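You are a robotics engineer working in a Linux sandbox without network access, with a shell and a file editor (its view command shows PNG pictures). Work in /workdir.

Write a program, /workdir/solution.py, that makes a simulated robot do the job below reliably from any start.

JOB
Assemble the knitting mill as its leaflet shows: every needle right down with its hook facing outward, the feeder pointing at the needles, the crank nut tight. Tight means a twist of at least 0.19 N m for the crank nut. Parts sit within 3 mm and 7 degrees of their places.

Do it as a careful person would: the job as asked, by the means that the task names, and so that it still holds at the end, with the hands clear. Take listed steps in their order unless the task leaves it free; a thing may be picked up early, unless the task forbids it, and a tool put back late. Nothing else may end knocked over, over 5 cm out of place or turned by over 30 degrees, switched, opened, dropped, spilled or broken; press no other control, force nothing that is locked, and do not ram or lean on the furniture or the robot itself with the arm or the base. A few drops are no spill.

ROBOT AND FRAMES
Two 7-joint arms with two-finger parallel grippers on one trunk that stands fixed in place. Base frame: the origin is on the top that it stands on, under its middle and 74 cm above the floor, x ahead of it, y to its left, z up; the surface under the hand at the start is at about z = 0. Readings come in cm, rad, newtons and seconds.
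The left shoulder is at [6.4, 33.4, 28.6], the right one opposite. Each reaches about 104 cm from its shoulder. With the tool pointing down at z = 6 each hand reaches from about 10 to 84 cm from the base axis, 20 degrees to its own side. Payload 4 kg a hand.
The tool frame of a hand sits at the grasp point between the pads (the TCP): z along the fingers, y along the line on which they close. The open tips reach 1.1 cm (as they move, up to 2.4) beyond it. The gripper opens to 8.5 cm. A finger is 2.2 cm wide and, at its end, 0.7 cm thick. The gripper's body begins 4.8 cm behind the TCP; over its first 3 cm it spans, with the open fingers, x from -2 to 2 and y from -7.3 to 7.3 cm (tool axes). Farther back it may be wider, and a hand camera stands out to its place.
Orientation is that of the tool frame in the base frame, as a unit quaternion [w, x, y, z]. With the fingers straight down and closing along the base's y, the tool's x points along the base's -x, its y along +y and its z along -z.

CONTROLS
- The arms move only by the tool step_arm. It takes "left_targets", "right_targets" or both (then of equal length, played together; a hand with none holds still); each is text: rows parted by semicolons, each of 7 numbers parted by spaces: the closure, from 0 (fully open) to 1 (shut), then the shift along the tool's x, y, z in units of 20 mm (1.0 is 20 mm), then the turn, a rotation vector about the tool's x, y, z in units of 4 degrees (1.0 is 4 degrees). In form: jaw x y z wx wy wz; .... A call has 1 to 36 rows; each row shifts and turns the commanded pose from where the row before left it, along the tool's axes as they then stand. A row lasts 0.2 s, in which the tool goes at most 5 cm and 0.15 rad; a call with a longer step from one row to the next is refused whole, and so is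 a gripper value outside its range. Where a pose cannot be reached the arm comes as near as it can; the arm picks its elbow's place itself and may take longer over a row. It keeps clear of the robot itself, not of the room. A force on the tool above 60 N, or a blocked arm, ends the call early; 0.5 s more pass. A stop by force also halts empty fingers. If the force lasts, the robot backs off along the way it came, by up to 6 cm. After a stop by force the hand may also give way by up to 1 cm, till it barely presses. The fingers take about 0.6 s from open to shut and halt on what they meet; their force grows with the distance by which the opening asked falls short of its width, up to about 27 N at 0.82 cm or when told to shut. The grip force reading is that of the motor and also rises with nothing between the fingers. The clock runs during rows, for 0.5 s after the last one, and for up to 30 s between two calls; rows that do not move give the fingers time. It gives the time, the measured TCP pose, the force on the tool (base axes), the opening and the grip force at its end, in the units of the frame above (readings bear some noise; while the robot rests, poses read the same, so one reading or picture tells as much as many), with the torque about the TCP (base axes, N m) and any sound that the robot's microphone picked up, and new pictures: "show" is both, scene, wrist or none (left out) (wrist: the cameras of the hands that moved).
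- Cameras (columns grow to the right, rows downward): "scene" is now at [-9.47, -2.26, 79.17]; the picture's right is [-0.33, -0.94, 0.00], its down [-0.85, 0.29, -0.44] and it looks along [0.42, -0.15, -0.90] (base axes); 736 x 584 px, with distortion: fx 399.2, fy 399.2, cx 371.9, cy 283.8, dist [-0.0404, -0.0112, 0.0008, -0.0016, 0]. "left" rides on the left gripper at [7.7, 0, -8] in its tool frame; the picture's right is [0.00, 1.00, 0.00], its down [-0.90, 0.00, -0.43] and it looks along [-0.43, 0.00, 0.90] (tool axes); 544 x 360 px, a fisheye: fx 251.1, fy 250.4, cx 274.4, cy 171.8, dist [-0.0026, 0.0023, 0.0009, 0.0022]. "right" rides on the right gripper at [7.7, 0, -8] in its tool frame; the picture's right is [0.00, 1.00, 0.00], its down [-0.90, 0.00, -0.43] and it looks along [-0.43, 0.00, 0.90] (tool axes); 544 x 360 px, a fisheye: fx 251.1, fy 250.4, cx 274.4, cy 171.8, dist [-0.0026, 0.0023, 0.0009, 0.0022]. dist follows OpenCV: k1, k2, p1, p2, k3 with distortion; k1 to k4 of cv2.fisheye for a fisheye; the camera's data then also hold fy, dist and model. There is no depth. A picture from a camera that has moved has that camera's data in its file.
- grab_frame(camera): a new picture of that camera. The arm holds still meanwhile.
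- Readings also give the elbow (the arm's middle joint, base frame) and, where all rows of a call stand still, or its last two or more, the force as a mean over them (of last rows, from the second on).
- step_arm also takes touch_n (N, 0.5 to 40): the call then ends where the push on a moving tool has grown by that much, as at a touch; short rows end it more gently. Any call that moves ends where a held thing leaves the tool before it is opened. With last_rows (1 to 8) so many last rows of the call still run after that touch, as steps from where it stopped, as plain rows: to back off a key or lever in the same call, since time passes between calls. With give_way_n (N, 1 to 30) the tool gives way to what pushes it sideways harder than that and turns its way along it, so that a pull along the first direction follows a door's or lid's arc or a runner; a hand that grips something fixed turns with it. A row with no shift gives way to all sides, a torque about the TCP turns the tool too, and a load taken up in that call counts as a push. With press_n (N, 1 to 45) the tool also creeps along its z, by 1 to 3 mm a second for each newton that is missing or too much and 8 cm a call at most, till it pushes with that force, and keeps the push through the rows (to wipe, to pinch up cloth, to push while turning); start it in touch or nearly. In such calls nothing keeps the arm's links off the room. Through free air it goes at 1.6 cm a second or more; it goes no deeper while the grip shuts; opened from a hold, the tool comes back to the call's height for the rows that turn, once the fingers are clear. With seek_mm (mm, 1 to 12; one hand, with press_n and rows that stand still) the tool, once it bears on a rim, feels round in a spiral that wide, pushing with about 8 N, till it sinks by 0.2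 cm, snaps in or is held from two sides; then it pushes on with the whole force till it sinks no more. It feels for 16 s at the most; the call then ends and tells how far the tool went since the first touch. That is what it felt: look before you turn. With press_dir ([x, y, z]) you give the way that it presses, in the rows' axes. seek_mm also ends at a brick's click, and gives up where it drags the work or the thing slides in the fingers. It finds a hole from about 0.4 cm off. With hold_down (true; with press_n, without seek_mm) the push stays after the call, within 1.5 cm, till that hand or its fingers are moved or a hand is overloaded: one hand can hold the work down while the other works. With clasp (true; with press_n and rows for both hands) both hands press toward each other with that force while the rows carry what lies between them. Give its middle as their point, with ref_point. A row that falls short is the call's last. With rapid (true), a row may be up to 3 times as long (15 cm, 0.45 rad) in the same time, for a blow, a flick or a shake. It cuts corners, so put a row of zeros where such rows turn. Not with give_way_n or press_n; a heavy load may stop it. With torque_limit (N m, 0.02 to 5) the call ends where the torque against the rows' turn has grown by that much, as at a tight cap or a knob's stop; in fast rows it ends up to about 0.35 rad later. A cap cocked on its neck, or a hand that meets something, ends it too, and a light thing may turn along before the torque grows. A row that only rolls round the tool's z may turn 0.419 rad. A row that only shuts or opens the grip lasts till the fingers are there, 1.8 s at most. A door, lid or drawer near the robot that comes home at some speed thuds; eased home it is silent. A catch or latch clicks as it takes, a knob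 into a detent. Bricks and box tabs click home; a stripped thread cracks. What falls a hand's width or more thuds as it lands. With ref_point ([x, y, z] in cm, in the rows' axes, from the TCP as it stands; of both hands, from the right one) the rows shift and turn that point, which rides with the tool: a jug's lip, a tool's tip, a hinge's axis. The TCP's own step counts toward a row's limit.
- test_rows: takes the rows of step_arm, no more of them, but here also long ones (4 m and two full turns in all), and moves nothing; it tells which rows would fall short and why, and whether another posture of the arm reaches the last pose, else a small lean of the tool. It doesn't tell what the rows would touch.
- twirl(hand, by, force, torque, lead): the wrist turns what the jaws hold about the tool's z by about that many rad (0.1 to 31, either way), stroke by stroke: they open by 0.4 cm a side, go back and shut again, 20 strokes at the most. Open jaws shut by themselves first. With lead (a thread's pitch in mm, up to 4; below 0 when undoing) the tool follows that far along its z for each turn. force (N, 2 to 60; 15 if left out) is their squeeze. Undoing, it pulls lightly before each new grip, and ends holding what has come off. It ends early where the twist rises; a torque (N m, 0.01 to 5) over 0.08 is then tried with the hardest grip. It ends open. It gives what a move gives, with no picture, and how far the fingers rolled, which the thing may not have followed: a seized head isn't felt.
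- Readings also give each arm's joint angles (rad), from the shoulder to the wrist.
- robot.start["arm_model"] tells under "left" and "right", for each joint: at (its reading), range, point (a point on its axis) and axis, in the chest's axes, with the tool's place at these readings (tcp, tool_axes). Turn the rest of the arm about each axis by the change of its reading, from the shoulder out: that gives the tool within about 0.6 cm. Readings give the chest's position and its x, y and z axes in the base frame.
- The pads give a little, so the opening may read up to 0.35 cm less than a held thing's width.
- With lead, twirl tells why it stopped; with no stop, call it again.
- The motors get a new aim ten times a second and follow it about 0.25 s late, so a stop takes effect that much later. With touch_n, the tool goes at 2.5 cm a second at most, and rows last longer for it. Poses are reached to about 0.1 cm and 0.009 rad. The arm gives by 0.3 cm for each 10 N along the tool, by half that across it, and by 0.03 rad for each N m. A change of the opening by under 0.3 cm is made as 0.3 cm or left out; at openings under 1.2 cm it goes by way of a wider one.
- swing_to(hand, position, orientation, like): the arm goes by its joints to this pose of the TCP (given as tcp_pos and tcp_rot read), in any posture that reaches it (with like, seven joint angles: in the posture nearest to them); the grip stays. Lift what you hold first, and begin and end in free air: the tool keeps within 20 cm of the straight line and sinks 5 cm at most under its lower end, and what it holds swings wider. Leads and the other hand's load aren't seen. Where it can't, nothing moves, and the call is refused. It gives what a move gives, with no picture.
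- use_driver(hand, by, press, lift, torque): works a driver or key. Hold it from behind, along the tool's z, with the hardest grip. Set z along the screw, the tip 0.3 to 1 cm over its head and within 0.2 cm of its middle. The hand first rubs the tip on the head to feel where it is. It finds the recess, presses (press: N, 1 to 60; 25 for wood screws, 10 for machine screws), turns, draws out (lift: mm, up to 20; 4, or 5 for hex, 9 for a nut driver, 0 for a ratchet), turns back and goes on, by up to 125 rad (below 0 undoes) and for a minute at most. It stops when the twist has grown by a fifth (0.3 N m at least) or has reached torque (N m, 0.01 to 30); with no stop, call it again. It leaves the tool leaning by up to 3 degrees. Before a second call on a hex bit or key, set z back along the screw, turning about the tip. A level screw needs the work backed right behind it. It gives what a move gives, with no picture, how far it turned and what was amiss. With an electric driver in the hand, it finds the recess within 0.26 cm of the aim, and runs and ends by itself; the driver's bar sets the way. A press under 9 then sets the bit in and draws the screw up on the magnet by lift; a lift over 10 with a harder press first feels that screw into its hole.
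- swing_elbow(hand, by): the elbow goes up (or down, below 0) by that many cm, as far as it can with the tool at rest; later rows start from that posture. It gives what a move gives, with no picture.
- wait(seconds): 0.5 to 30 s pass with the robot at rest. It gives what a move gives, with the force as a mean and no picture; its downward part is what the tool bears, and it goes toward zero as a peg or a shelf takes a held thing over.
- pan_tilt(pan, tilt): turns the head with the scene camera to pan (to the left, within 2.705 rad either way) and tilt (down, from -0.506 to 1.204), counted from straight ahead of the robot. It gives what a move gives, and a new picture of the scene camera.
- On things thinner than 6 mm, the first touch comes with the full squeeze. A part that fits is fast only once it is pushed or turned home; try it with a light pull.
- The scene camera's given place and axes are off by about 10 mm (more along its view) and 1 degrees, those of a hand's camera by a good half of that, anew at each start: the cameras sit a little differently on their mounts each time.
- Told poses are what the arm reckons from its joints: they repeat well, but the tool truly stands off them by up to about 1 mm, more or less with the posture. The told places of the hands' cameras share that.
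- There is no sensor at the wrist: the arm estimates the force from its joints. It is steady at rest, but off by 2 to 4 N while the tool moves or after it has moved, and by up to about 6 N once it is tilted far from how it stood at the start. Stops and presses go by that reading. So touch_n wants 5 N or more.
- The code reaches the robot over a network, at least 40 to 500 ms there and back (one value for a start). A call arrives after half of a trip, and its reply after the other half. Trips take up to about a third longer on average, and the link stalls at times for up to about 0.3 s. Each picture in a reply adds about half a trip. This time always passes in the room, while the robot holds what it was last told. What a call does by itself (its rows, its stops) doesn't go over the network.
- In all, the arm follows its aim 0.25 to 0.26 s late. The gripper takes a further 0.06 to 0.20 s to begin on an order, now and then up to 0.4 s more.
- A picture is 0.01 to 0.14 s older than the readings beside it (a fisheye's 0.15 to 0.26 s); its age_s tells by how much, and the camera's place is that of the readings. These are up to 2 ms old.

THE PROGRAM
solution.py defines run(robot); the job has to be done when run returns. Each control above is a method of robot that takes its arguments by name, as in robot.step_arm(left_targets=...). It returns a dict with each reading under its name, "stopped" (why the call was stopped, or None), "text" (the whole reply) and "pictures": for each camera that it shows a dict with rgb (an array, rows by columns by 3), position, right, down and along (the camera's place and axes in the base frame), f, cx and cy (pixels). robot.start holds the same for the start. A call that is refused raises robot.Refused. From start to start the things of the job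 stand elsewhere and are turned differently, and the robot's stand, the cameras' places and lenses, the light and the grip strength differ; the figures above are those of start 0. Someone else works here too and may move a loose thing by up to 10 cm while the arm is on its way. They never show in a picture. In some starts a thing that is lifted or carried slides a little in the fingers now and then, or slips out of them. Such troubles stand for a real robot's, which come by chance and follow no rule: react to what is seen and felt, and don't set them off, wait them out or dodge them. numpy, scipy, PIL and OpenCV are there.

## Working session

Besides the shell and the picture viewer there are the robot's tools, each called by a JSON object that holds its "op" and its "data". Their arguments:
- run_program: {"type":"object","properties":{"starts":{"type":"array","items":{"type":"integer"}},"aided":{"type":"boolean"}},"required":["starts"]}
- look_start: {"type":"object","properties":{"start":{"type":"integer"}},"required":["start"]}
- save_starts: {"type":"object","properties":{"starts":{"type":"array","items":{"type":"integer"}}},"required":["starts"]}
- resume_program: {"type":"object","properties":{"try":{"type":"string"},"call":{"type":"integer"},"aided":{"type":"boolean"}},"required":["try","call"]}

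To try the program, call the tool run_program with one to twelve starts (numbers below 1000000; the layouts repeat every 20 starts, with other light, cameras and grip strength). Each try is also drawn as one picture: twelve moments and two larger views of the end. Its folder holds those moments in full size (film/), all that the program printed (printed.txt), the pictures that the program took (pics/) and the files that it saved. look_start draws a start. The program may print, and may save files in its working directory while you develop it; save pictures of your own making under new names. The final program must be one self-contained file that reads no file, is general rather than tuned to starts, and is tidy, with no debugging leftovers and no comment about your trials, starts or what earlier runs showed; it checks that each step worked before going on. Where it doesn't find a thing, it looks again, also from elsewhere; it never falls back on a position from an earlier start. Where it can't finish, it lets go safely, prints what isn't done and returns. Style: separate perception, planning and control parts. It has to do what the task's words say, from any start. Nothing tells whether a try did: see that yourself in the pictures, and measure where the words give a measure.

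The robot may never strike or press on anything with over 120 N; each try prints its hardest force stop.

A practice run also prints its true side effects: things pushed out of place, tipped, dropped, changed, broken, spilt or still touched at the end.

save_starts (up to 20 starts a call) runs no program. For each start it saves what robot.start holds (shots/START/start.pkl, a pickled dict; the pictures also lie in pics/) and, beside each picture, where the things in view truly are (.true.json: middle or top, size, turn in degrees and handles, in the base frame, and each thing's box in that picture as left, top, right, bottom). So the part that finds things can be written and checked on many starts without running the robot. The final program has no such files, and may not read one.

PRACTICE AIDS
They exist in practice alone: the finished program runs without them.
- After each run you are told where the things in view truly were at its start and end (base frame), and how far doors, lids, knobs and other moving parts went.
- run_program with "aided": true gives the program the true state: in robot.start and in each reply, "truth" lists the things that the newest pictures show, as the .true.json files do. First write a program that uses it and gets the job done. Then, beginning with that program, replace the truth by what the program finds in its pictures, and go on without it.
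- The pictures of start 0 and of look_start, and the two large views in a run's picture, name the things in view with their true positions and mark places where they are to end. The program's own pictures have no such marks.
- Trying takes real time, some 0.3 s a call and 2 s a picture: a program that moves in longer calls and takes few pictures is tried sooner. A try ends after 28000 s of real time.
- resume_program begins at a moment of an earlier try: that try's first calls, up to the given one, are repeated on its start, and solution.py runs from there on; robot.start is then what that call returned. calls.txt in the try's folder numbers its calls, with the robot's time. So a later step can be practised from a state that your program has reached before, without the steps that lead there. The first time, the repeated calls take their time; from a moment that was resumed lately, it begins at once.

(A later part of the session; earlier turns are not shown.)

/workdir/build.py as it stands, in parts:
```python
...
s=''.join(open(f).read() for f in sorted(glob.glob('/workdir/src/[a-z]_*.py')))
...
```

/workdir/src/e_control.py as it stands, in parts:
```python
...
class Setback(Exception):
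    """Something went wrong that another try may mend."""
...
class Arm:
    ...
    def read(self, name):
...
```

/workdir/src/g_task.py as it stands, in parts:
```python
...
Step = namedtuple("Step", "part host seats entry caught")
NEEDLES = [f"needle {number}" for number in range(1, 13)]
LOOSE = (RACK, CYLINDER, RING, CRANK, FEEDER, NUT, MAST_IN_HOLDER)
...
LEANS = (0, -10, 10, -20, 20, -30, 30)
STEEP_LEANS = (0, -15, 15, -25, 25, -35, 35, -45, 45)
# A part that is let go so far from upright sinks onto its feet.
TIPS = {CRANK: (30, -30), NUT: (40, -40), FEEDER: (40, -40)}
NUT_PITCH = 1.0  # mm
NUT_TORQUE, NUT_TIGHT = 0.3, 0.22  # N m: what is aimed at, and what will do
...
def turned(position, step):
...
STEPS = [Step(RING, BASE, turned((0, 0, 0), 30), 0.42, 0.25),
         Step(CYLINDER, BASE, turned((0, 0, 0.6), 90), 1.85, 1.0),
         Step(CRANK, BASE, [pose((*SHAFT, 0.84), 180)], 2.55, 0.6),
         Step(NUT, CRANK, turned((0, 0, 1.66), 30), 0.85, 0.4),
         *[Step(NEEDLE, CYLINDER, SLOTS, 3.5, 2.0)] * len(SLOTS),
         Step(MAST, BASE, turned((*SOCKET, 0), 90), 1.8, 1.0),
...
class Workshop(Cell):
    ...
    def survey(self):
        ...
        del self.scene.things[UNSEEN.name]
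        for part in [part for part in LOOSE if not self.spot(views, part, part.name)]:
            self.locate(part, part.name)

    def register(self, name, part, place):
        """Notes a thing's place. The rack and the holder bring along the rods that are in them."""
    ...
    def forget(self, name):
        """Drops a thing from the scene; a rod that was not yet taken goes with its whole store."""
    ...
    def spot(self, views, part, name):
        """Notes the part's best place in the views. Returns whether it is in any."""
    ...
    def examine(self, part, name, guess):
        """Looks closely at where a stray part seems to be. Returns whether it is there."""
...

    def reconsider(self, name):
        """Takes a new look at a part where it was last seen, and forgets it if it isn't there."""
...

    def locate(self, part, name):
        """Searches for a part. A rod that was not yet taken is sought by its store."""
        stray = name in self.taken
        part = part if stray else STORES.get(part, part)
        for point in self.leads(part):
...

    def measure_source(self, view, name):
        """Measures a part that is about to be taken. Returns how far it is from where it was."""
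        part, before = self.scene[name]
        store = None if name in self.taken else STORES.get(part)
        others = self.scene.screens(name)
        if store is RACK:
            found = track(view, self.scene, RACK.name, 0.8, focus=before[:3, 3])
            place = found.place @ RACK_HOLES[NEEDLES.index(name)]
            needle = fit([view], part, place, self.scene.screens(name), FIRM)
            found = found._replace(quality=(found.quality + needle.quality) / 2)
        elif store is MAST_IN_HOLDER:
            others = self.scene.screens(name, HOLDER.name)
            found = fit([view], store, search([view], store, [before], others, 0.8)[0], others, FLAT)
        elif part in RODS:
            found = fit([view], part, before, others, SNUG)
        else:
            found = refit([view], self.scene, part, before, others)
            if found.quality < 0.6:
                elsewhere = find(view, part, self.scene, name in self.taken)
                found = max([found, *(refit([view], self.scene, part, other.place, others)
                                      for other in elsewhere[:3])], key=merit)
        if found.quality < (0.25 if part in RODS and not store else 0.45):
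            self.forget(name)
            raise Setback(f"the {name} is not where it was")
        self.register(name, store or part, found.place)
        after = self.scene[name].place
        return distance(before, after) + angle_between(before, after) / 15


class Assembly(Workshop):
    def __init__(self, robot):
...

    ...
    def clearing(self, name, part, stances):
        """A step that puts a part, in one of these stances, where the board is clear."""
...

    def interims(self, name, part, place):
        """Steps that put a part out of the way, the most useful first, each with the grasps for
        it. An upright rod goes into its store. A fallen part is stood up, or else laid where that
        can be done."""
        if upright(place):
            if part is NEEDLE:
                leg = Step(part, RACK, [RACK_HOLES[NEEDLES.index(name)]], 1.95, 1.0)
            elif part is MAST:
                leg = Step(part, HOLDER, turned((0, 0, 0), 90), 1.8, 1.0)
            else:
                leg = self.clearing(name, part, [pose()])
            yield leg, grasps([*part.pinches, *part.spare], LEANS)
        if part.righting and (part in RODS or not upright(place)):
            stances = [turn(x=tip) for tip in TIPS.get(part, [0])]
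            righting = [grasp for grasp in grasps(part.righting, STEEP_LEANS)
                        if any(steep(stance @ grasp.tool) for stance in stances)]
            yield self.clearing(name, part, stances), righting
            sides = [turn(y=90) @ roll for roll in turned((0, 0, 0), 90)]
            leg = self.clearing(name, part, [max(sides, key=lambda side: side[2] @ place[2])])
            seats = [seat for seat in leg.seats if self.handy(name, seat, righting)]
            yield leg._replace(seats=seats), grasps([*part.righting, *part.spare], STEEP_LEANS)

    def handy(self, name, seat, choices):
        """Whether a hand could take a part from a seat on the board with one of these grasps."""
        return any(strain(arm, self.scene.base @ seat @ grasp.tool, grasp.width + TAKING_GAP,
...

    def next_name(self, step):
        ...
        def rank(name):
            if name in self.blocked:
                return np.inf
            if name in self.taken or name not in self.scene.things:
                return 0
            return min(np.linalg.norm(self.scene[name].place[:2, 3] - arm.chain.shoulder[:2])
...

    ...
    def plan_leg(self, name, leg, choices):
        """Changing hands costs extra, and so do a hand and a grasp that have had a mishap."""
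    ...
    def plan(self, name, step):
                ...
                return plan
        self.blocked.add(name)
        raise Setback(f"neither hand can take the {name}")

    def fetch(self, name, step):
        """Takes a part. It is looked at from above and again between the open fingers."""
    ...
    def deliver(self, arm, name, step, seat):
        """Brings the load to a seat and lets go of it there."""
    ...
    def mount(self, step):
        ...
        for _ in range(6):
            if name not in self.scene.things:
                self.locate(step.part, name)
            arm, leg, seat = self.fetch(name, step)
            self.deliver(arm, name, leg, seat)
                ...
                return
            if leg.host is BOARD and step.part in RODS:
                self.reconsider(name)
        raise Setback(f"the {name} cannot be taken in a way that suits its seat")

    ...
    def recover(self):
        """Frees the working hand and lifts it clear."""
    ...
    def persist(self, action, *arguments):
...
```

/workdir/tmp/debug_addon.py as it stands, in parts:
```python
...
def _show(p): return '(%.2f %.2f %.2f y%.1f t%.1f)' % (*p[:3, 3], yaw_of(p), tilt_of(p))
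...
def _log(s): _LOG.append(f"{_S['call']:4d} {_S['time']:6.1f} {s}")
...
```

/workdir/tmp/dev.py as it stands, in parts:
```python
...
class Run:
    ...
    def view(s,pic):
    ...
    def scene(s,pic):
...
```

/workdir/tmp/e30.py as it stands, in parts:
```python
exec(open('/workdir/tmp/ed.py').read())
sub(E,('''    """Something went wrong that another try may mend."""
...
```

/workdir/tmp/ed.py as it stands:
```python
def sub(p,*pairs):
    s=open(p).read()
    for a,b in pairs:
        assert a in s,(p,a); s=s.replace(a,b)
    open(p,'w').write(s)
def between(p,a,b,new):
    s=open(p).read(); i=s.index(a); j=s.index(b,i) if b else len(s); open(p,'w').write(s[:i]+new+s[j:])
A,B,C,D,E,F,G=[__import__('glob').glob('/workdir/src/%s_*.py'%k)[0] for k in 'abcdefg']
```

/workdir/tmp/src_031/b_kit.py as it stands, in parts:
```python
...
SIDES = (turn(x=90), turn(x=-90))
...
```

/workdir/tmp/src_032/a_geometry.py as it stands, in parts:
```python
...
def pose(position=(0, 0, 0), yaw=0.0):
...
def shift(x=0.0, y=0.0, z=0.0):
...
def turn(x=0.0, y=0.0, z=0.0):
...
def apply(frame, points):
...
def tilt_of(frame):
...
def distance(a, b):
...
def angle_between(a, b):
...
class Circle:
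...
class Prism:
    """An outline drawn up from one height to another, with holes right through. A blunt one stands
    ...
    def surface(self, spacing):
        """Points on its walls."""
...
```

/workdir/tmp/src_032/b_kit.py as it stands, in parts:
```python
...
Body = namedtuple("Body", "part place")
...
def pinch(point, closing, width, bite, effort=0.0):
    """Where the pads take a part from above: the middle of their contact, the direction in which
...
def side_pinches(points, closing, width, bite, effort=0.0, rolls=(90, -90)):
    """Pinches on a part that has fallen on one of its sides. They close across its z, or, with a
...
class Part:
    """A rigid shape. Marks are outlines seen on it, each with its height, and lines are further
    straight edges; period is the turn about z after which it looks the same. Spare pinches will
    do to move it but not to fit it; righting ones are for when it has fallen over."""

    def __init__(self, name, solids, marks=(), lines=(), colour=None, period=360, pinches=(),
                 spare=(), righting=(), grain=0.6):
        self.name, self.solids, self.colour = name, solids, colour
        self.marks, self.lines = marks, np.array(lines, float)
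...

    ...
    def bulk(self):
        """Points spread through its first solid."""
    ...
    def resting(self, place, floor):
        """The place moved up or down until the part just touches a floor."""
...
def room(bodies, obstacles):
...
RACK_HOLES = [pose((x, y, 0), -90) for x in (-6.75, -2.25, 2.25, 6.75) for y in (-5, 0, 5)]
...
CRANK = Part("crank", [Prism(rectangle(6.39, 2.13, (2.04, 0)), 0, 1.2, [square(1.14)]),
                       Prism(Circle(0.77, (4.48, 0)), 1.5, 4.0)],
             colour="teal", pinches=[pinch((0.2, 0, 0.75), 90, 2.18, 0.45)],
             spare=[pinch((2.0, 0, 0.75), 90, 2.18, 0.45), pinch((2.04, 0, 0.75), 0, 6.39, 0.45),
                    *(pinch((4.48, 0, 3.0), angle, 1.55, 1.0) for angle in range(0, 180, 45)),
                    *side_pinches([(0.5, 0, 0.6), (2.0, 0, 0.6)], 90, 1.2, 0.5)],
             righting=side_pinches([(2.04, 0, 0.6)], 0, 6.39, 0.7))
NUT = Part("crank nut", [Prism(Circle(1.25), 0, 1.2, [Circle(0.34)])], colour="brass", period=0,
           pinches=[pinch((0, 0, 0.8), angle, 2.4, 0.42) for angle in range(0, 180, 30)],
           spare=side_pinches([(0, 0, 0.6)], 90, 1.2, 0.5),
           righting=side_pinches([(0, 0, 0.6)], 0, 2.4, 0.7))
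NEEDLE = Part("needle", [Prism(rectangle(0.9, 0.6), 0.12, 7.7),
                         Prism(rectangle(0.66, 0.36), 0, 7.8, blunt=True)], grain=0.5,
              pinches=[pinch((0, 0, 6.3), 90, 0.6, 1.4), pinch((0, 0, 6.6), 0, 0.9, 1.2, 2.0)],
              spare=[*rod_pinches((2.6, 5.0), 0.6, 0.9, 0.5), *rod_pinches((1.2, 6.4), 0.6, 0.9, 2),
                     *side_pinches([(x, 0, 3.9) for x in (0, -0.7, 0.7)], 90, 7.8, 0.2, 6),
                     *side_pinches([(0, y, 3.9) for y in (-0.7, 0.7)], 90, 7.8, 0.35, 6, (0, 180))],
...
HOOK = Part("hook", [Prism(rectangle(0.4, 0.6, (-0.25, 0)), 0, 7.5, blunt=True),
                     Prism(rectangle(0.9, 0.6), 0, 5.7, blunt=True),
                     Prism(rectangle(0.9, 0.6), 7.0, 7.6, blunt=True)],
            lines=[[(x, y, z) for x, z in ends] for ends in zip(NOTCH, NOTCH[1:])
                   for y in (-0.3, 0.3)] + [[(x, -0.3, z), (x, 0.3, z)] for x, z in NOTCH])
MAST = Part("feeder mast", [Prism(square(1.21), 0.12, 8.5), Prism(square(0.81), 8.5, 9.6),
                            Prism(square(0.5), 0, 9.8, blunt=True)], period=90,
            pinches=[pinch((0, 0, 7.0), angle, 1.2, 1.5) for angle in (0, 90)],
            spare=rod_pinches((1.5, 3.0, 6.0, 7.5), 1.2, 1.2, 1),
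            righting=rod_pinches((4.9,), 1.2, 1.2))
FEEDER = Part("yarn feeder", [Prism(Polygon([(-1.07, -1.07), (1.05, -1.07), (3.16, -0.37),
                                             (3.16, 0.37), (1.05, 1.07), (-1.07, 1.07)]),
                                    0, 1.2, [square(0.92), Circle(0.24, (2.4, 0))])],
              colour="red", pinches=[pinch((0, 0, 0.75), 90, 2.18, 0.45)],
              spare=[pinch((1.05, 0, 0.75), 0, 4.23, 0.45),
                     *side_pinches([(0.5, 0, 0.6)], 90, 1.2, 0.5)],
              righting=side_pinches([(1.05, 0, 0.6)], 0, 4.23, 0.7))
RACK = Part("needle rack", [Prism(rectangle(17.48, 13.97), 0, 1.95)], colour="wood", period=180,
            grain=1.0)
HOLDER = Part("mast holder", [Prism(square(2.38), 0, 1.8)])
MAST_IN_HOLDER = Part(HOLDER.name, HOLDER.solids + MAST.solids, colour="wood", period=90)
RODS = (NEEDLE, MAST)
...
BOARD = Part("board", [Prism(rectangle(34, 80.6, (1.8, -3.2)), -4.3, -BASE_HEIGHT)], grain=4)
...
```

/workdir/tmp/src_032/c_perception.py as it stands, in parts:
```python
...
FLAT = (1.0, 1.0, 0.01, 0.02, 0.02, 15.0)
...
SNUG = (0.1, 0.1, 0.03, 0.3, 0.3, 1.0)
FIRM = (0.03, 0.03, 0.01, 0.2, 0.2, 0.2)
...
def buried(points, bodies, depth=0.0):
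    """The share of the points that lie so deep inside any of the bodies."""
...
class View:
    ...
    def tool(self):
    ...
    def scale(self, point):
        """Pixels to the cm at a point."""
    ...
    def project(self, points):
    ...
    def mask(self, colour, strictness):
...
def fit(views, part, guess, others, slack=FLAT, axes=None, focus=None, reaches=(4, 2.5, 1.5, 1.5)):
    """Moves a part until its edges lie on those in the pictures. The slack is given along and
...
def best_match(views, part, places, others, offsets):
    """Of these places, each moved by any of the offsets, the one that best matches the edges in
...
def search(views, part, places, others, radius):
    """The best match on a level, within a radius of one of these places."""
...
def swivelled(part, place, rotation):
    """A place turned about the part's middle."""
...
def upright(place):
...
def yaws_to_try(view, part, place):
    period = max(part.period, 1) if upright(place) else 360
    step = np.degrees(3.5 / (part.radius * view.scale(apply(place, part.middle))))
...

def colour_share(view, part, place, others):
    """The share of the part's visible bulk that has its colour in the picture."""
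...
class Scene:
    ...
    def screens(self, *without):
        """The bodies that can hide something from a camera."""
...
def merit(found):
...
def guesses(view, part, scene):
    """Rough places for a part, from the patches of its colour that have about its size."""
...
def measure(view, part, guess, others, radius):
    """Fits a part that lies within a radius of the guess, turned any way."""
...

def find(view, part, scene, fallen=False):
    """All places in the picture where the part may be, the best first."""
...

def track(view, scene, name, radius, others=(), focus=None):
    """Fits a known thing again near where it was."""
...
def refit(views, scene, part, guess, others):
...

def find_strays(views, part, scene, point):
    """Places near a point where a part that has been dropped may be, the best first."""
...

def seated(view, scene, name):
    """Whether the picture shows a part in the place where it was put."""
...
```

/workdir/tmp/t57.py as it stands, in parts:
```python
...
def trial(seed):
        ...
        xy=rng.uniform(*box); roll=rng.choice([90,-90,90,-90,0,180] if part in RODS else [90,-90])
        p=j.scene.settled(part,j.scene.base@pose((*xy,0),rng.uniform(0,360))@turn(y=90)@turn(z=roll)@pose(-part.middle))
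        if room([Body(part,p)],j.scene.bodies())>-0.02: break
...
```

```bash
cd /workdir && cat > tmp/e31.py <<'EOF'
exec(open('/workdir/tmp/ed.py').read())
between(B,'NUT = Part("crank nut"','NEEDLE = Part(','''NUT = Part("crank nut", [Prism(Circle(1.25), 0.45, 1.44, [Circle(0.34)]),
                         Prism(Circle(0.75), 0, 0.45, [Circle(0.34)])], colour="brass", period=0,
           pinches=[pinch((0, 0, 0.95), angle, 2.4, 0.57) for angle in range(0, 180, 30)],
           spare=side_pinches([(0, 0, 0.72)], 90, 1.44, 0.9),
           righting=side_pinches([(0, 0, 0.95)], 0, 2.4, 0.8), falls=(42, 90, 180))
''')
sub(B,('''spare=(), righting=(), grain=0.6):
        self.name, self.solids, self.colour = name, solids, colour''','''spare=(), righting=(), falls=(), grain=0.6):
        self.name, self.solids, self.colour, self.falls = name, solids, colour, falls'''),
('''    do to move it but not to fit it; righting ones are for when it has fallen over."""''','''    do to move it but not to fit it; righting ones are for when it has fallen over, which it can
    do by the turns about x that are its falls."""'''),
('righting=side_pinches([(2.04, 0, 0.6)], 0, 6.39, 0.7))','righting=side_pinches([(2.04, 0, 0.6)], 0, 6.39, 0.7), falls=(90, -90))'),
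('righting=side_pinches([(1.05, 0, 0.6)], 0, 4.23, 0.7))','righting=side_pinches([(1.05, 0, 0.6)], 0, 4.23, 0.7), falls=(90, -90))'))
between(C,'def find(view','def track(','''def likely(views, part, found, others):
    """Whether a fit has the part's colour and is not inside something else."""
    return (found.quality > 0.3
            and np.mean([colour_share(view, part, found.place, others) for view in views]) > 0.4
            and buried(apply(found.place, part.bulk), others) < 0.5
            and room([Body(part, found.place)], others) > -0.45)


def stances(part, place, scene):
    """The ways in which a part may have come to rest where it would stand at this place."""
    floor = scene.floor(apply(place, part.bulk.mean(0)), part.name)
    return [part.resting(swivelled(part, place, turn(x=fall)), floor) for fall in (0, *part.falls)]


def find(view, part, scene, fallen=False):
    """All places in the picture where the part may be, the best first."""
    others = scene.screens(part.name)
    places = guesses(view, part, scene)
    if fallen:
        places = [stance for place in places for stance in stances(part, place, scene)]
    fits = [measure(view, part, place, others, 0.8 + 0.25 * part.radius) for place in places]
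    return sorted((found for found in fits if likely([view], part, found, others)),
                  key=merit, reverse=True)


''')
sub(C,('period = max(part.period, 1) if upright(place) else 360','period = max(part.period, 1) if abs(place[2, 2]) > 0.95 else 360'))
sub(G,('TIPS = {CRANK: (30, -30), NUT: (40, -40), FEEDER: (40, -40)}','TIPS = {CRANK: (30, -30), NUT: (20, -20), FEEDER: (35, -35)}'))
EOF
python tmp/e31.py; cat > tmp/t63.py <<'EOF'
from dev import *
r=Run('033')
for pics in ((27,28,29),(33,34,35),(41,42,43),(44,45,46),(56,57,58)):
    V=[r.view(p) for p in pics]; sc=r.scene(pics[0]); sc.things.pop(NUT.name,None); t=time.time(); o=sc.screens()
    F=[refit(V,sc,NUT,f.place,o) for v in V for f in find(v,NUT,sc,True)[:3]]
    print(pics,round(time.time()-t),'s')
    for f in sorted(F,key=merit,reverse=True)[:6]: print('  ',round(merit(f),2),apply(f.place,NUT.middle),f.place[:3,2],likely(V,NUT,f,o),[round(colour_share(v,NUT,f.place,o),2) for v in V])
EOF
cd tmp; python t63.py
```

```text
(27, 28, 29) 12 s
   0.54 [ 39.68 -30.35   2.3 ] [ 0.96  0.29 -0.  ] True [np.float64(0.99), np.float64(0.91), np.float64(1.0)]
   0.52 [ 39.67 -30.33   2.3 ] [ 0.96  0.29 -0.  ] True [np.float64(0.99), np.float64(0.92), np.float64(1.0)]
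   0.47 [ 39.68 -30.37   2.09] [0.65 0.47 0.6 ] True [np.float64(0.92), np.float64(0.83), np.float64(0.9)]
   0.45 [ 39.98 -30.38   1.64] [-0.66 -0.01  0.75] True [np.float64(0.98), np.float64(0.9), np.float64(0.79)]
   0.43 [ 39.66 -29.84   2.17] [ 0.28 -0.95 -0.12] True [np.float64(0.82), np.float64(0.89), np.float64(0.74)]
   0.37 [ 39.79 -30.57   2.01] [-0.12  0.12 -0.99] True [np.float64(0.83), np.float64(0.73), np.float64(0.6)]
(33, 34, 35) 14 s
   0.66 [ 40.13 -30.21   2.31] [-0.95 -0.31 -0.  ] True [np.float64(0.86), np.float64(0.72), np.float64(0.86)]
   0.63 [ 39.69 -30.35   2.31] [0.95 0.3  0.  ] True [np.float64(0.86), np.float64(0.72), np.float64(0.87)]
   0.63 [ 39.69 -30.35   2.31] [0.95 0.3  0.  ] True [np.float64(0.86), np.float64(0.72), np.float64(0.87)]
   0.44 [ 39.65 -30.35   2.2 ] [0.75 0.18 0.64] True [np.float64(0.82), np.float64(0.74), np.float64(0.85)]
   0.37 [ 39.84 -30.36   1.87] [-0.29  0.08  0.95] True [np.float64(0.85), np.float64(0.71), np.float64(0.87)]
   0.32 [ 40.12 -30.19   2.41] [-0.67  0.09  0.74] True [np.float64(0.87), np.float64(0.72), np.float64(0.9)]
(41, 42, 43) 15 s
   0.57 [ 40.08 -30.17   2.3 ] [-0.96 -0.29 -0.  ] True [np.float64(0.96), np.float64(1.0), np.float64(0.87)]
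   0.53 [ 39.65 -30.31   2.3 ] [ 0.96  0.29 -0.  ] True [np.float64(0.96), np.float64(1.0), np.float64(0.87)]
   0.48 [ 39.68 -30.17   2.05] [ 0.44 -0.44  0.78] True [np.float64(0.88), np.float64(0.81), np.float64(0.67)]
   0.4 [ 38.93 -23.08   1.86] [0.   0.06 1.  ] True [np.float64(0.29), np.float64(0.58), np.float64(0.52)]
   0.39 [ 39.92 -30.18   1.82] [ 0. -0. -1.] True [np.float64(0.7), np.float64(0.82), np.float64(0.6)]
   0.39 [ 38.94 -23.09   1.86] [0.   0.06 1.  ] False [np.float64(0.25), np.float64(0.56), np.float64(0.49)]
(44, 45, 46) 16 s
   0.63 [ 40.13 -30.18   2.3 ] [-0.96 -0.28 -0.  ] True [np.float64(0.87), np.float64(0.96), np.float64(0.95)]
   0.62 [ 40.13 -30.18   2.3 ] [-0.96 -0.28 -0.  ] True [np.float64(0.87), np.float64(0.95), np.float64(0.95)]
   0.44 [ 40.07 -30.46   1.71] [0.11 0.71 0.7 ] True [np.float64(0.69), np.float64(0.83), np.float64(0.62)]
   0.43 [ 40.01 -30.5    1.44] [-0.05  0.26  0.97] True [np.float64(0.62), np.float64(0.81), np.float64(0.67)]
   0.42 [ 24.83 -22.53   2.05] [0.17 0.97 0.18] False [np.float64(0.36), np.float64(0.0), np.float64(0.16)]
   0.39 [ 40.05 -30.46   1.76] [-0.22  0.76  0.61] True [np.float64(0.64), np.float64(0.87), np.float64(0.71)]
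(56, 57, 58) 19 s
   0.61 [ 40.17 -30.14   2.3 ] [-0.95 -0.3  -0.  ] True [np.float64(0.94), np.float64(0.98), np.float64(0.99)]
   0.61 [ 40.17 -30.14   2.3 ] [-0.95 -0.3  -0.  ] True [np.float64(0.94), np.float64(0.98), np.float64(0.99)]
   0.41 [ 40.28 -30.33   1.86] [0.06 0.02 1.  ] True [np.float64(0.63), np.float64(0.7), np.float64(0.83)]
   0.4 [ 40.17 -30.41   1.56] [-0.1  -0.14  0.98] True [np.float64(0.69), np.float64(0.79), np.float64(0.72)]
   0.39 [ 39.83 -30.54   1.93] [0.04 0.85 0.53] True [np.float64(0.88), np.float64(0.88), np.float64(0.63)]
   0.39 [ 40.29 -30.35   1.86] [0.06 0.02 1.  ] True [np.float64(0.63), np.float64(0.7), np.float64(0.83)]
```

```bash
cd /workdir/tmp && cat > t63.py <<'EOF'
from dev import *
def likeness(view, part, place):
    outline = np.zeros(view.rgb.shape[:2], np.uint8)
    for solid in part.solids:
        pixels = view.project(apply(place, solid.surface(0.3)))
        cv2.fillConvexPoly(outline, cv2.convexHull(np.int32(16 * pixels)), 1, shift=4)
    reach = 1 + 2 * int(0.8 * view.scale(place[:3, 3]))
    patch = view.mask(part.colour, 0.8) & cv2.dilate(outline, np.ones((reach, reach)))
    return (patch & outline).sum() / max((patch | outline).sum(), 1)
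r=Run('033')
for pics in ((27,28,29),(33,34,35),(41,42,43),(44,45,46)):
    V=[r.view(p) for p in pics]; sc=r.scene(pics[0]); sc.things.pop(NUT.name,None); t=time.time(); o=sc.screens()
    F=[refit(V,sc,NUT,f.place,o) for v in V for f in find(v,NUT,sc,True)[:3]]
    b=max(F,key=merit); c=NUT.bulk.mean(0); F.append(refit(V,sc,NUT,b.place@pose(c)@turn(x=180)@pose(-c),o))
    print(pics,round(time.time()-t),'s')
    for f in sorted(F,key=merit,reverse=True)[:7]: print('  ',round(merit(f),2),f.count,apply(f.place,NUT.middle),f.place[:3,2],np.round([likeness(v,NUT,f.place) for v in V],2))
EOF
python t63.py
```

```text
(27, 28, 29) 14 s
   0.62 131 [ 40.13 -30.22   2.3 ] [-0.96 -0.3  -0.  ] [0.86 0.7  0.86]
   0.54 137 [ 39.68 -30.35   2.3 ] [ 0.96  0.29 -0.  ] [0.7  0.73 0.66]
   0.52 136 [ 39.67 -30.33   2.3 ] [ 0.96  0.29 -0.  ] [0.71 0.74 0.66]
   0.47 104 [ 39.68 -30.37   2.09] [0.65 0.47 0.6 ] [0.66 0.63 0.64]
   0.45 114 [ 39.98 -30.38   1.64] [-0.66 -0.01  0.75] [0.72 0.55 0.58]
   0.43 128 [ 39.66 -29.84   2.17] [ 0.28 -0.95 -0.12] [0.59 0.55 0.54]
   0.37 99 [ 39.79 -30.57   2.01] [-0.12  0.12 -0.99] [0.67 0.54 0.49]
(33, 34, 35) 15 s
   0.66 228 [ 40.13 -30.21   2.31] [-0.95 -0.31 -0.  ] [0.71 0.62 0.74]
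   0.63 192 [ 39.69 -30.35   2.31] [0.95 0.3  0.  ] [0.73 0.65 0.76]
   0.63 191 [ 39.69 -30.35   2.31] [0.95 0.3  0.  ] [0.73 0.65 0.76]
   0.62 191 [ 39.69 -30.35   2.31] [0.95 0.3  0.  ] [0.73 0.65 0.76]
   0.44 143 [ 39.65 -30.35   2.2 ] [0.75 0.18 0.64] [0.61 0.58 0.69]
   0.37 157 [ 39.84 -30.36   1.87] [-0.29  0.08  0.95] [0.62 0.61 0.69]
   0.32 188 [ 40.12 -30.19   2.41] [-0.67  0.09  0.74] [0.69 0.57 0.64]
(41, 42, 43) 13 s
   0.57 135 [ 40.08 -30.17   2.3 ] [-0.96 -0.29 -0.  ] [0.76 0.9  0.7 ]
   0.53 125 [ 39.65 -30.31   2.3 ] [ 0.96  0.29 -0.  ] [0.78 0.71 0.62]
   0.53 125 [ 39.65 -30.31   2.3 ] [ 0.96  0.29 -0.  ] [0.78 0.71 0.62]
   0.48 85 [ 39.68 -30.17   2.05] [ 0.44 -0.44  0.78] [0.65 0.62 0.58]
   0.4 71 [ 38.93 -23.08   1.86] [0.   0.06 1.  ] [0.35 0.43 0.42]
   0.39 105 [ 39.92 -30.18   1.82] [ 0. -0. -1.] [0.6  0.6  0.55]
   0.39 78 [ 38.94 -23.09   1.86] [0.   0.06 1.  ] [0.35 0.43 0.43]
(44, 45, 46) 15 s
   0.63 172 [ 40.13 -30.18   2.3 ] [-0.96 -0.28 -0.  ] [0.72 0.86 0.74]
   0.62 172 [ 40.13 -30.18   2.3 ] [-0.96 -0.28 -0.  ] [0.72 0.87 0.75]
   0.54 162 [ 39.69 -30.3    2.3 ] [0.96 0.28 0.  ] [0.63 0.72 0.76]
   0.44 121 [ 40.07 -30.46   1.71] [0.11 0.71 0.7 ] [0.63 0.64 0.55]
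   0.43 107 [ 40.01 -30.5    1.44] [-0.05  0.26  0.97] [0.54 0.6  0.58]
   0.42 43 [ 24.83 -22.53   2.05] [0.17 0.97 0.18] [0.27 0.   0.09]
   0.39 129 [ 40.05 -30.46   1.76] [-0.22  0.76  0.61] [0.61 0.63 0.6 ]
```

```bash
cd /workdir && cat > tmp/e32.py <<'EOF'
exec(open('/workdir/tmp/ed.py').read())
between(C,'def find_strays(','def seated(','''def rod_fits(views, part, scene, point):
    """Fits of a rod that has been dropped near a point, the best first."""
    views, fits = [blanked(view, scene) for view in views], []
    for matches in (lying_matches(views, part, scene), standing_matches(views, part, scene, point)):
        fits += [judged(views, scene, part, refit(views, scene, part, guess, scene.screens()))
                 for guess, _ in sorted(matches, key=lambda match: -match[1])[:7]]
    return sorted(fits, key=merit, reverse=True)


def tumbled_fits(views, part, scene, *places):
    """Fits of a coloured part that may lie any way up. Those that explain most edges come first."""
    places += tuple(found.place for view in views for found in find(view, part, scene, True)[:3])
    if 180 in part.falls:
        core = part.bulk.mean(0)
        places += tuple(place @ pose(core) @ turn(x=180) @ pose(-core) for place in places)
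    fits = [refit(views, scene, part, place, scene.screens()) for place in places]
    return sorted((found for found in fits if likely(views, part, found, scene.screens())),
                  key=lambda found: found.count * (0.3 - found.quality))


def find_strays(views, part, scene, point):
    """Places near a point where a part that has been dropped may be, the best first."""
    fits = rod_fits(views, part, scene, point) if part in RODS else tumbled_fits(views, part, scene)
    places = []
    for found in fits:
        middle = apply(found.place, part.middle)
        if merit(found) > 0.24 and all(np.linalg.norm(middle - apply(place, part.middle)) > 2
                                       for place in places):
            places.append(found.place)
    return places


def confirm(views, scene, part, guess):
    """The place of a stray part from close pictures, or None if it is not there. A needle's hook
    or the mast's peg tells which way round a rod is."""
    if part not in RODS:
        fits = tumbled_fits(views, part, scene, guess)
        return next((found.place for found in fits if merit(found) > 0.45), None)
    others = scene.screens()
    found = max((refit(views, scene, part, way, others) for way in rolls(guess)), key=merit)
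    if merit(judged([blanked(view, scene) for view in views], scene, part, found)) < 0.25:
        return None
    ways = [found.place @ pose(part.middle) @ way @ pose(-part.middle)
            for way in (turn(), turn(x=180), turn(y=180), turn(z=180))]
    telling, slide = (HOOK, 0.2) if part is NEEDLE else (MAST, 1.5)
    offsets = np.outer(np.arange(-slide, slide + 0.01, 0.1), found.place[:3, 2])
    return refit(views, scene, part, best_match(views, telling, ways, others, offsets)[0],
                 others).place


''')
between(G,'    def reconsider(','    def locate(','')
sub(G,('''        """Searches for a part. A rod that was not yet taken is sought by its store."""
        stray = name in self.taken
''','''        """Makes sure where a part is. One that has been put down is looked at again, and a rod
        that was not yet taken is sought by its store."""
        stray = name in self.taken
        if name in self.scene.things and (not stray
                                          or self.examine(part, name, self.scene[name].place)):
            return
'''),
('''        if name in self.blocked:
            self.blocked.remove(name)
            self.reconsider(name)
''',''),
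('''            if name not in self.scene.things:
                self.locate(step.part, name)
''','''            self.locate(step.part, name)
'''),
('''            if leg.host is BOARD and step.part in RODS:
                self.reconsider(name)
''',''),
('''        self.blocked.add(name)
''','''        self.blocked.add(name)
        if name not in self.taken:
            self.forget(name)
'''),
('''        for part in [part for part in LOOSE if not self.spot(views, part, part.name)]:
            self.locate(part, part.name)''','''        for part in [part for part in LOOSE if not self.spot(views, part, part.name)]:
            self.locate(part, part.name)'''))
between(G,'    def measure_source(','class Assembly','''    def measure_source(self, view, name):
        """Measures a part that is about to be taken. Returns how far it is from where it was."""
        part, before = self.scene[name]
        stray, others = name in self.taken, self.scene.screens(name)
        if stray:
            found = fit([view], part, before, others, SNUG)
        elif part is NEEDLE:
            found = track(view, self.scene, RACK.name, 0.8, focus=before[:3, 3])
            needle = fit([view], part, found.place @ RACK_HOLES[NEEDLES.index(name)], others, FIRM)
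            part, found = RACK, found._replace(quality=(found.quality + needle.quality) / 2)
        elif part is MAST:
            part, others = MAST_IN_HOLDER, self.scene.screens(name, HOLDER.name)
            found = fit([view], part, search([view], part, [before], others, 0.8)[0], others, FLAT)
        else:
            found = refit([view], self.scene, part, before, others)
            if found.quality < 0.6:
                found = max([found, *(refit([view], self.scene, part, other.place, others)
                                      for other in find(view, part, self.scene)[:3])], key=merit)
        if found.quality < (0.25 if stray else 0.45):
            self.forget(name)
            raise Setback(f"the {name} is not where it was")
        self.register(name, part, found.place)
        after = self.scene[name].place
        return distance(before, after) + angle_between(before, after) / 15


''')
EOF
python tmp/e32.py; python build.py resume=028_start187:110 stop=4
```

```text
2259 lines
```

{"op": "resume_program", "data": {"try": "runs/028_start187", "call": 110}}

```text
start 187: the program ran to its end; ended at 754 s after 117 calls; force stops 0; side effects: none; picture: runs/034_start187/film.png
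truly, at the start (base frame, cm): cam ring middle [46.4, 23.0, 2.4], turned 74.0 degrees; needle cylinder middle [24.0, 23.7, 3.9], turned 77.0 degrees; mill needle middle [21.5, -29.9, 5.0], turned -90.0 degrees; mill needle middle [21.5, -34.9, 5.0], turned -90.0 degrees; mill needle middle [21.5, -39.9, 5.0], turned -90.0 degrees; mill needle middle [26.0, -29.9, 5.0], turned -90.0 degrees; mill needle middle [26.0, -34.9, 5.0], turned -90.0 degrees; mill needle middle [26.0, -39.9, 5.0], turned -90.0 degrees; mill needle middle [30.5, -29.9, 5.0], turned -90.0 degrees; mill needle middle [30.5, -34.9, 5.0], turned -90.0 degrees; mill needle middle [30.5, -39.9, 5.0], turned -90.0 degrees; mill needle middle [35.0, -29.9, 5.0], turned -90.0 degrees; mill needle middle [35.0, -34.9, 5.0], turned -90.0 degrees; mill needle middle [35.0, -39.9, 5.0], turned -90.0 degrees; feeder mast middle [46.0, -3.4, 6.0], turned -90.0 degrees; yarn feeder middle [48.2, -9.0, 1.7], turned 161.0 degrees
truly, at the end (base frame, cm): cam ring middle [32.1, -6.5, 5.6], turned 15.0 degrees; needle cylinder middle [32.0, -6.5, 7.7], turned 0.0 degrees; mill needle middle [21.5, -29.9, 5.0], turned -90.0 degrees; mill needle middle [21.5, -34.9, 5.0], turned -90.0 degrees; mill needle middle [21.5, -39.9, 5.0], turned -90.0 degrees; mill needle middle [26.0, -29.9, 5.0], turned -90.0 degrees; mill needle middle [26.0, -34.9, 5.0], turned -90.0 degrees; mill needle middle [26.0, -39.9, 5.0], turned -90.0 degrees; mill needle middle [30.5, -29.9, 5.0], turned -90.0 degrees; mill needle middle [30.5, -34.9, 5.0], turned -90.0 degrees; mill needle middle [30.5, -39.9, 5.0], turned -90.0 degrees; mill needle middle [35.0, -29.9, 5.0], turned -90.0 degrees; mill needle middle [35.0, -34.9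, 5.0], turned -90.0 degrees; mill needle middle [35.0, -39.9, 5.0], turned -90.0 degrees; feeder mast middle [46.0, -3.4, 6.0], turned -90.0 degrees; yarn feeder middle [48.2, -9.0, 1.7], turned 161.0 degrees
Trying again: the crank nut slipped out of the fingers.
 227  754.5 END wall 710s cpu 95s fitted 4 setbacks 1
```

```bash
cd /workdir
W=170 ./lg 034 | head -60; W=150 ./lg 034 0 999 all | grep -E "twirl|press" | tail -9
```

```text
110 == CHECKPOINT step 3 crank nut
117 find_strays p27 crank nut [40.1 -30.2 2.3]up[-.0 -1.0 -.0]x[-.3 1.0] 15s
123 confirm p30 crank nut [40.1 -30.2 2.3]up[-.0 -1.0 -.0]x[-.3 1.0] 13s
123 plan crank nut right w2.4 lean0 at [39.9 -30.3 3.9] cam[1.0 .3] to board [12 -24] seat180/90 4.3s
126 fit p33 crank nut q0.70 n76 (40.78 -29.96 2.32 y107.0 t90.1) d[-.01 .02 .01 .02 -.06 -.03]
129 fit p34 crank nut q0.50 n116 (40.80 -29.99 2.33 y107.1 t90.1) d[.02 -.03 .01 0 .01 .15]
143 confirm p35 crank nut [44.2 -31.3 2.3]up[-.0 1.0 -.0]x[1.0 -.0] 20s
143 plan crank nut right w2.4 lean25 at [44.2 -32.4 4.1] cam[-.0 -.9] to board [12 -37] seat0/20 1.3s
146 fit p38 crank nut q0.81 n62 (44.27 -30.65 2.29 y-.3 t90.0) d[.03 -.04 0 -.02 0 .48]
149 fit p39 crank nut q0.63 n79 (44.22 -30.62 2.31 y-.1 t90.0) d[-.05 .04 .01 0 0 .20]
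170 confirm p40 crank nut [44.3 -43.0 1.8]up[.0 -.0 1.0]x[1.0 -.0] 10s
170 plan crank nut right w2.4 lean0 at [44.3 -43.0 3.9] cam[.0 1.0] to crank [0 0] seat-120/0
173 fit p43 crank nut q0.92 n50 (44.33 -43.02 1.10 y-.2 t0.0) d[.01 0 0 .02 .01 0]
176 fit p44 crank nut q0.80 n76 (44.35 -43.07 1.09 y-.2 t0.2) d[.02 -.05 -.01 .16 0 0]
180 SETBACK the crank nut slipped out of the fingers
180 == CHECKPOINT recover
182 == CHECKPOINT step 3 crank nut
189 find_strays p45 crank nut [42.6 -34.0 1.8]up[.0 .0 1.0]x[1.0 .0] 12s
195 confirm p48 crank nut [42.5 -34.0 1.8]up[.0 -.0 1.0]x[1.0 -.0] 12s
195 plan crank nut right w2.4 lean0 at [42.5 -34.0 3.9] cam[-.0 -1.0] to crank [0 0] seat180/0
198 fit p51 crank nut q0.84 n50 (42.57 -34.04 1.10 y-.0 t0.1) d[.03 -.01 -.01 -.06 .01 0]
201 fit p52 crank nut q0.68 n76 (42.56 -33.95 1.08 y-.0 t0.2) d[-.01 .08 -.02 -.12 0 0]
207 held p53 crank nut q0.83 n64 (32.09 -19.25 8.91 y0.5 t0.2) d[.03 .01 .01 .03 .16 0]
207 track p53 crank q0.53 n137 (32.00 -19.21 5.14 y-177.6 t0.0) d[-.14 -.01 0 0 0 1.96]
212 fit p54 crank nut q0.96 n48 (32.01 -19.15 6.78 y2.4 t0.6) d[.02 .06 -.02 -.55 .24 0]
227 == CHECKPOINT step 4 needle
227 END wall 710s cpu 95s
209 . step_ r {'press_n': 10} [32.02 -19.27 9.75] F[-1 1 8] op2.48  
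216 . twirl r {'by': 9, 'torque': .3} [32.03 -19.28 8.97] F[2 1 -0] op3.77  ['fingers rolled: 9.006']
218 . twirl r {'by': 9, 'torque': .3} [31.96 -19.22 9.03] F[2 0 0] op3.77  ['fingers rolled: 9.006']
220 . twirl r {'by': 9, 'torque': .3} [32.05 -19.26 8.97] F[1 1 1] op3.77  ['fingers rolled: 9.006']
222 . twirl r {'by': 9, 'torque': .3} [32.00 -19.27 9.08] F[3 0 0] op3.77  ['fingers rolled: 9.006']
224 . twirl r {'by': 9, 'torque': .3} [32.01 -19.30 9.15] F[2 0 0] op3.77  ['fingers rolled: 6.894']
226 . twirl r {'by': 9, 'torque': .3} [31.99 -19.29 9.13] F[2 -1 0] op3.63 the twist at the wrist rose to the torque asked for ['fingers rolled: .017'
```

```bash
cd /workdir && python build.py resume=028_start182:192 stop=10
```

```text
2259 lines
```

{"op": "resume_program", "data": {"try": "runs/028_start182", "call": 192}}

```text
start 182: the program ran to its end; ended at 897 s after 157 calls; force stops 0; side effects: none; picture: runs/035_start182/film.png
truly, at the start (base frame, cm): cam ring middle [41.5, 25.1, 2.4], turned -90.0 degrees; needle cylinder middle [21.1, 29.2, 3.9], turned 61.0 degrees; mill needle middle [21.5, -19.9, 5.0], turned -90.0 degrees; mill needle middle [21.5, -24.9, 5.0], turned -90.0 degrees; mill needle middle [21.5, -29.9, 5.0], turned -90.0 degrees; mill needle middle [26.0, -19.9, 5.0], turned -90.0 degrees; mill needle middle [26.0, -24.9, 5.0], turned -90.0 degrees; mill needle middle [26.0, -29.9, 5.0], turned -90.0 degrees; mill needle middle [30.5, -19.9, 5.0], turned -90.0 degrees; mill needle middle [30.5, -24.9, 5.0], turned -90.0 degrees; mill needle middle [30.5, -29.9, 5.0], turned -90.0 degrees; mill needle middle [35.0, -19.9, 5.0], turned -90.0 degrees; mill needle middle [35.0, -24.9, 5.0], turned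 -90.0 degrees; mill needle middle [35.0, -29.9, 5.0], turned -90.0 degrees; feeder mast middle [46.0, 6.6, 6.0], turned -90.0 degrees; yarn feeder middle [46.0, -1.5, 1.7], turned -90.0 degrees
truly, at the end (base frame, cm): cam ring middle [32.0, 3.6, 5.6], turned -149.0 degrees; needle cylinder middle [31.9, 3.7, 7.7], turned 90.0 degrees; mill needle middle [27.8, 1.2, 10.9], turned -150.0 degrees; mill needle middle [29.5, -0.5, 10.9], turned -120.0 degrees; mill needle middle [31.9, -1.1, 10.9], turned -90.0 degrees; mill needle middle [36.1, 1.2, 10.9], turned -30.0 degrees; mill needle middle [27.8, 6.1, 10.9], turned 150.0 degrees; mill needle middle [34.3, -0.5, 10.9], turned -60.0 degrees; mill needle middle [30.5, -19.9, 5.0], turned -90.0 degrees; mill needle middle [30.5, -24.9, 5.0], turned -90.0 degrees; mill needle middle [30.5, -29.9, 5.0], turned -90.0 degrees; mill needle middle [35.0, -19.9, 5.0], turned -90.0 degrees; mill needle middle [35.0, -24.9, 5.0], turned -90.0 degrees; mill needle middle [35.0, -29.9, 5.0], turned -90.0 degrees; feeder mast middle [46.0, 6.6, 6.0], turned -90.0 degrees; yarn feeder middle [46.0, -1.4, 1.7], turned -90.0 degrees
 349  897.1 END wall 334s cpu 38s fitted 10 setbacks 0
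```

```bash
cd /workdir && W=170 ./lg 035 | grep -E "plan|strays|confirm|SETB"
```

```text
200 find_strays p47 needle [27.6 -15.0 4.2]up[-.0 -1.0 .2]x[.9 .3] [33.8 -12.9 1.9]up[-.0 -1.0 -.0]x[-.0 1.0] 7s
206 confirm p50 needle [27.6 -14.9 4.2]up[-.0 1.0 .2]x[-.9 -.3] 1s
206 plan needle 5 right w0.9 lean10 at [27.8 -15.4 6.3] cam[-.3 .9] to board [12 -41] seat180/90 3.1s
227 confirm p55 needle [44.3 -33.3 1.4]up[.0 1.0 -.0]x[-1.0 -.0] 1s
227 plan needle 5 right w0.9 lean45 at [44.2 -31.2 3.7] cam[.0 -.7] to board [12 -25] seat180/0
252 confirm p60 needle  1s
258 find_strays p63 needle [44.3 -25.6 1.4]up[-.0 -1.0 .0]x[1.0 .0] [44.8 -26.6 4.1]up[-.7 -.0 -.7]x[.1 .7] 5s
264 confirm p66 needle [44.3 -25.6 1.4]up[.0 -1.0 -.0]x[-1.0 -.0] 1s
264 plan needle 5 right w0.9 lean0 at [44.3 -25.4 3.7] cam[-.0 1.0] to board [12 -21] seat180/90 2.6s
283 confirm p71 needle [44.2 -21.4 1.4]up[-.0 -1.0 -.0]x[-1.0 -.0] 1s
283 plan needle 5 right w0.9 lean45 at [44.2 -23.5 3.7] cam[-.0 .7] to board [12 -37] seat180/0
306 confirm p76 needle [44.3 -33.3 5.0]up[.0 -.0 1.0]x[-1.0 .1] 2s
306 plan needle 5 right w0.6 lean0 at [44.3 -33.3 8.4] cam[1.0 -.1] to cyl [-4 2] seat150/0
332 plan needle 6 right w0.6 lean0 at [25.9 -19.9 8.5] cam[-.0 1.0] to cyl [4 -2] seat-30/0
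```

```bash
cd /workdir && cat > tmp/e33.py <<'EOF'
exec(open('/workdir/tmp/ed.py').read())
sub(B,('''           spare=side_pinches([(0, 0, 0.72)], 90, 1.44, 0.9),
''','''           spare=[*side_pinches([(0, 0, 0.72)], 90, 1.44, 0.9),
                  *side_pinches([(0, 0, 0.19)], 0, 2.4, 1.15, 3)],
'''))
between(G,'    def interims(','    def handy(','''    def interims(self, name, part, place):
        """Steps that put a part out of the way, the most useful first, each with the grasps for
        it. An upright part goes into its store or onto the board. A fallen one is stood up, or
        else laid on its side in a spot from where that can be done."""
        if upright(place):
            if part is NEEDLE:
                leg = Step(part, RACK, [RACK_HOLES[NEEDLES.index(name)]], 1.95, 1.0)
            elif part is MAST:
                leg = Step(part, HOLDER, turned((0, 0, 0), 90), 1.8, 1.0)
            else:
                leg = self.clearing(name, part, [pose()])
            yield leg, grasps([*part.pinches, *part.spare], LEANS)
        if part.righting and (part in RODS or not upright(place)):
            tips = [turn(x=tip) for tip in TIPS.get(part, [0])]
            righting = [grasp for grasp in grasps(part.righting, STEEP_LEANS)
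                        if any(steep(tip @ grasp.tool) for tip in tips)]
            yield self.clearing(name, part, tips), righting
            likeness = [side[2] @ place[2] for side in SIDES]
            leg = self.clearing(name, part, [side for side, like in zip(SIDES, likeness)
                                             if like > max(likeness) - 0.2])
            seats = [seat for seat in leg.seats if self.handy(name, seat, righting)]
            yield leg._replace(seats=seats), grasps([*part.righting, *part.spare], STEEP_LEANS)

''')
sub(G,('''NUT_PITCH = 1.0''','''SIDES = [turn(x=90), turn(x=-90), turn(y=90), turn(y=-90)]
NUT_PITCH = 1.0'''))
EOF
python tmp/e33.py
sed -i "s/p=j.scene.settled(part,j.scene.base@pose((\*xy,0),rng.uniform(0,360))@turn(y=90)@turn(z=roll)@pose(-part.middle))/p=j.scene.settled(part,j.scene.base@pose((*xy,0),rng.uniform(0,360))@(turn(x=180) if len(args)>3 else turn(y=90)@turn(z=roll))@pose(-part.middle))/" tmp/t57.py
OMP_NUM_THREADS=1 timeout 250 python tmp/t57.py nut 0 12 flip; OMP_NUM_THREADS=1 timeout 250 python tmp/t57.py nut 0 12
cat > tmp/x_mess2.py <<'EOF'

STEPS[:] = STEPS[:4] + STEPS[-2:]
def _mess(s):
    side = [turn(x=90), turn(x=-90)]
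    jobs = [(CRANK, [turn(x=78), turn(x=-78)], grasps([pinch((2.04, 0, .75), 0, 6.39, .68)], (0,)), CRANK), (FEEDER, [turn(x=78), turn(x=-78)], None, FEEDER), (NUT, side, None, NUT), (NUT, [turn(x=165), turn(x=-165)], None, NUT)]
    for part, st, _, _ in jobs:
        name = s.current = part.name
        gs = grasps([*part.righting, *part.spare], STEEP_LEANS)
        if part is not NUT:
            pt, w = ((2.04, 0, .75), 6.39) if part is CRANK else ((1.05, 0, .75), 4.23)
            gs = []
            for g in grasps([pinch(pt, 0, w, 0.68)], (-30, 30, -35, 35, -40, 40)): gs.append(g)
        elif st is side:
            gs = [g._replace(tool=shift(0, np.sign(g.tool[1, 2]) * .3, 0) @ g.tool) for g in grasps([pinch((0, 0, .95), 0, 2.4, .85)], (-45, 45))]
        s.plan = lambda n, _: (s.plan_leg(n, s.clearing(n, part, st), gs) or s.plan_leg(n, s.clearing(n, part, [pose()]), grasps([*part.pinches, *part.spare], LEANS)))
        for rnd in range(2):
            try:
                s.locate(part, name)
                arm, leg, seat = s.fetch(name, None); _log(f'MESS {name} {_show(s.scene.base @ seat)}'); s.deliver(arm, name, leg, seat)
                if tilt_of(seat) > 50: break
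            except Setback: s.recover()
            except TypeError: _log('MESS no plan'); break
        del s.plan
    s.forget(CRANK.name); s.forget(NUT.name)
    for step in STEPS[len(s.fitted):]:
        s.persist(s.mount, step)
        if step.part is NUT: s.nut_tight = True; s.persist(s.tighten)
Assembly.build = _mess
EOF
python build.py resume=028_start187:67 extra=tmp/x_mess2.py
```

```text
0 L0 (-3,-31,4) room0.9: FAIL 6s
1 L1 (15,-28,3) room4.0: l:w2.4/45>board90 l:w2.4/25>board20 l:w2.4/0>seat0 13s
2 L2 (-2,-9,6) room0.0: FAIL 8s
3 L3 (-4,-10,6) room0.0: FAIL 8s
4 L4 (13,-17,3) room3.0: FAIL 9s
5 L5 (11,-18,3) room1.4: FAIL 8s
6 L6 (-1,-22,4) room0.1: FAIL 9s
7 L7 (13,-10,3) room3.7: FAIL 7s
8 L8 (16,-23,3) room4.0: FAIL 8s
9 L9 (-3,-15,6) room-0.0: FAIL 6s
10 L10 (-5,-9,6) room0.0: FAIL 8s
11 L11 (3,-15,6) room0.0: FAIL 6s
0 L0 (-3,-31,4) room0.6: r:w1.44/0>board90 r:w2.4/25>board20 r:w2.4/0>seat0 7s
1 L1 (15,-28,2) room4.0: r:w1.44/0>board90 l:w2.4/25>board20 r:w2.4/0>seat0 10s
2 L2 (-2,-9,6) room-0.0: FAIL 5s
3 L3 (-4,-10,6) room-0.0: FAIL 5s
4 L4 (13,-17,2) room2.7: l:w2.4/25>board20 r:w2.4/0>seat0 3s
5 L5 (11,-18,2) room1.3: l:w1.44/0>board90 l:w2.4/25>board20 l:w2.4/0>seat0 8s
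6 L6 (16,-14,2) room4.0: l:w2.4/25>board20 l:w2.4/20>board0 l:w2.4/10>board0 l:w2.4/0>seat0 11s
7 L7 (13,-10,2) room3.7: r:w2.4/25>board20 r:w2.4/0>seat0 2s
8 L8 (16,-23,2) room4.0: r:w2.4/25>board20 r:w2.4/0>seat0 2s
9 L9 (9,-6,2) room0.2: FAIL 4s
10 L10 (-5,-9,6) room-0.0: l:w2.4/0>board90 l:w2.4/25>board20 l:w2.4/0>seat0 8s
11 L11 (3,-15,6) room-0.0: r:w2.4/25>board20 r:w2.4/0>seat0 2s
2290 lines
```

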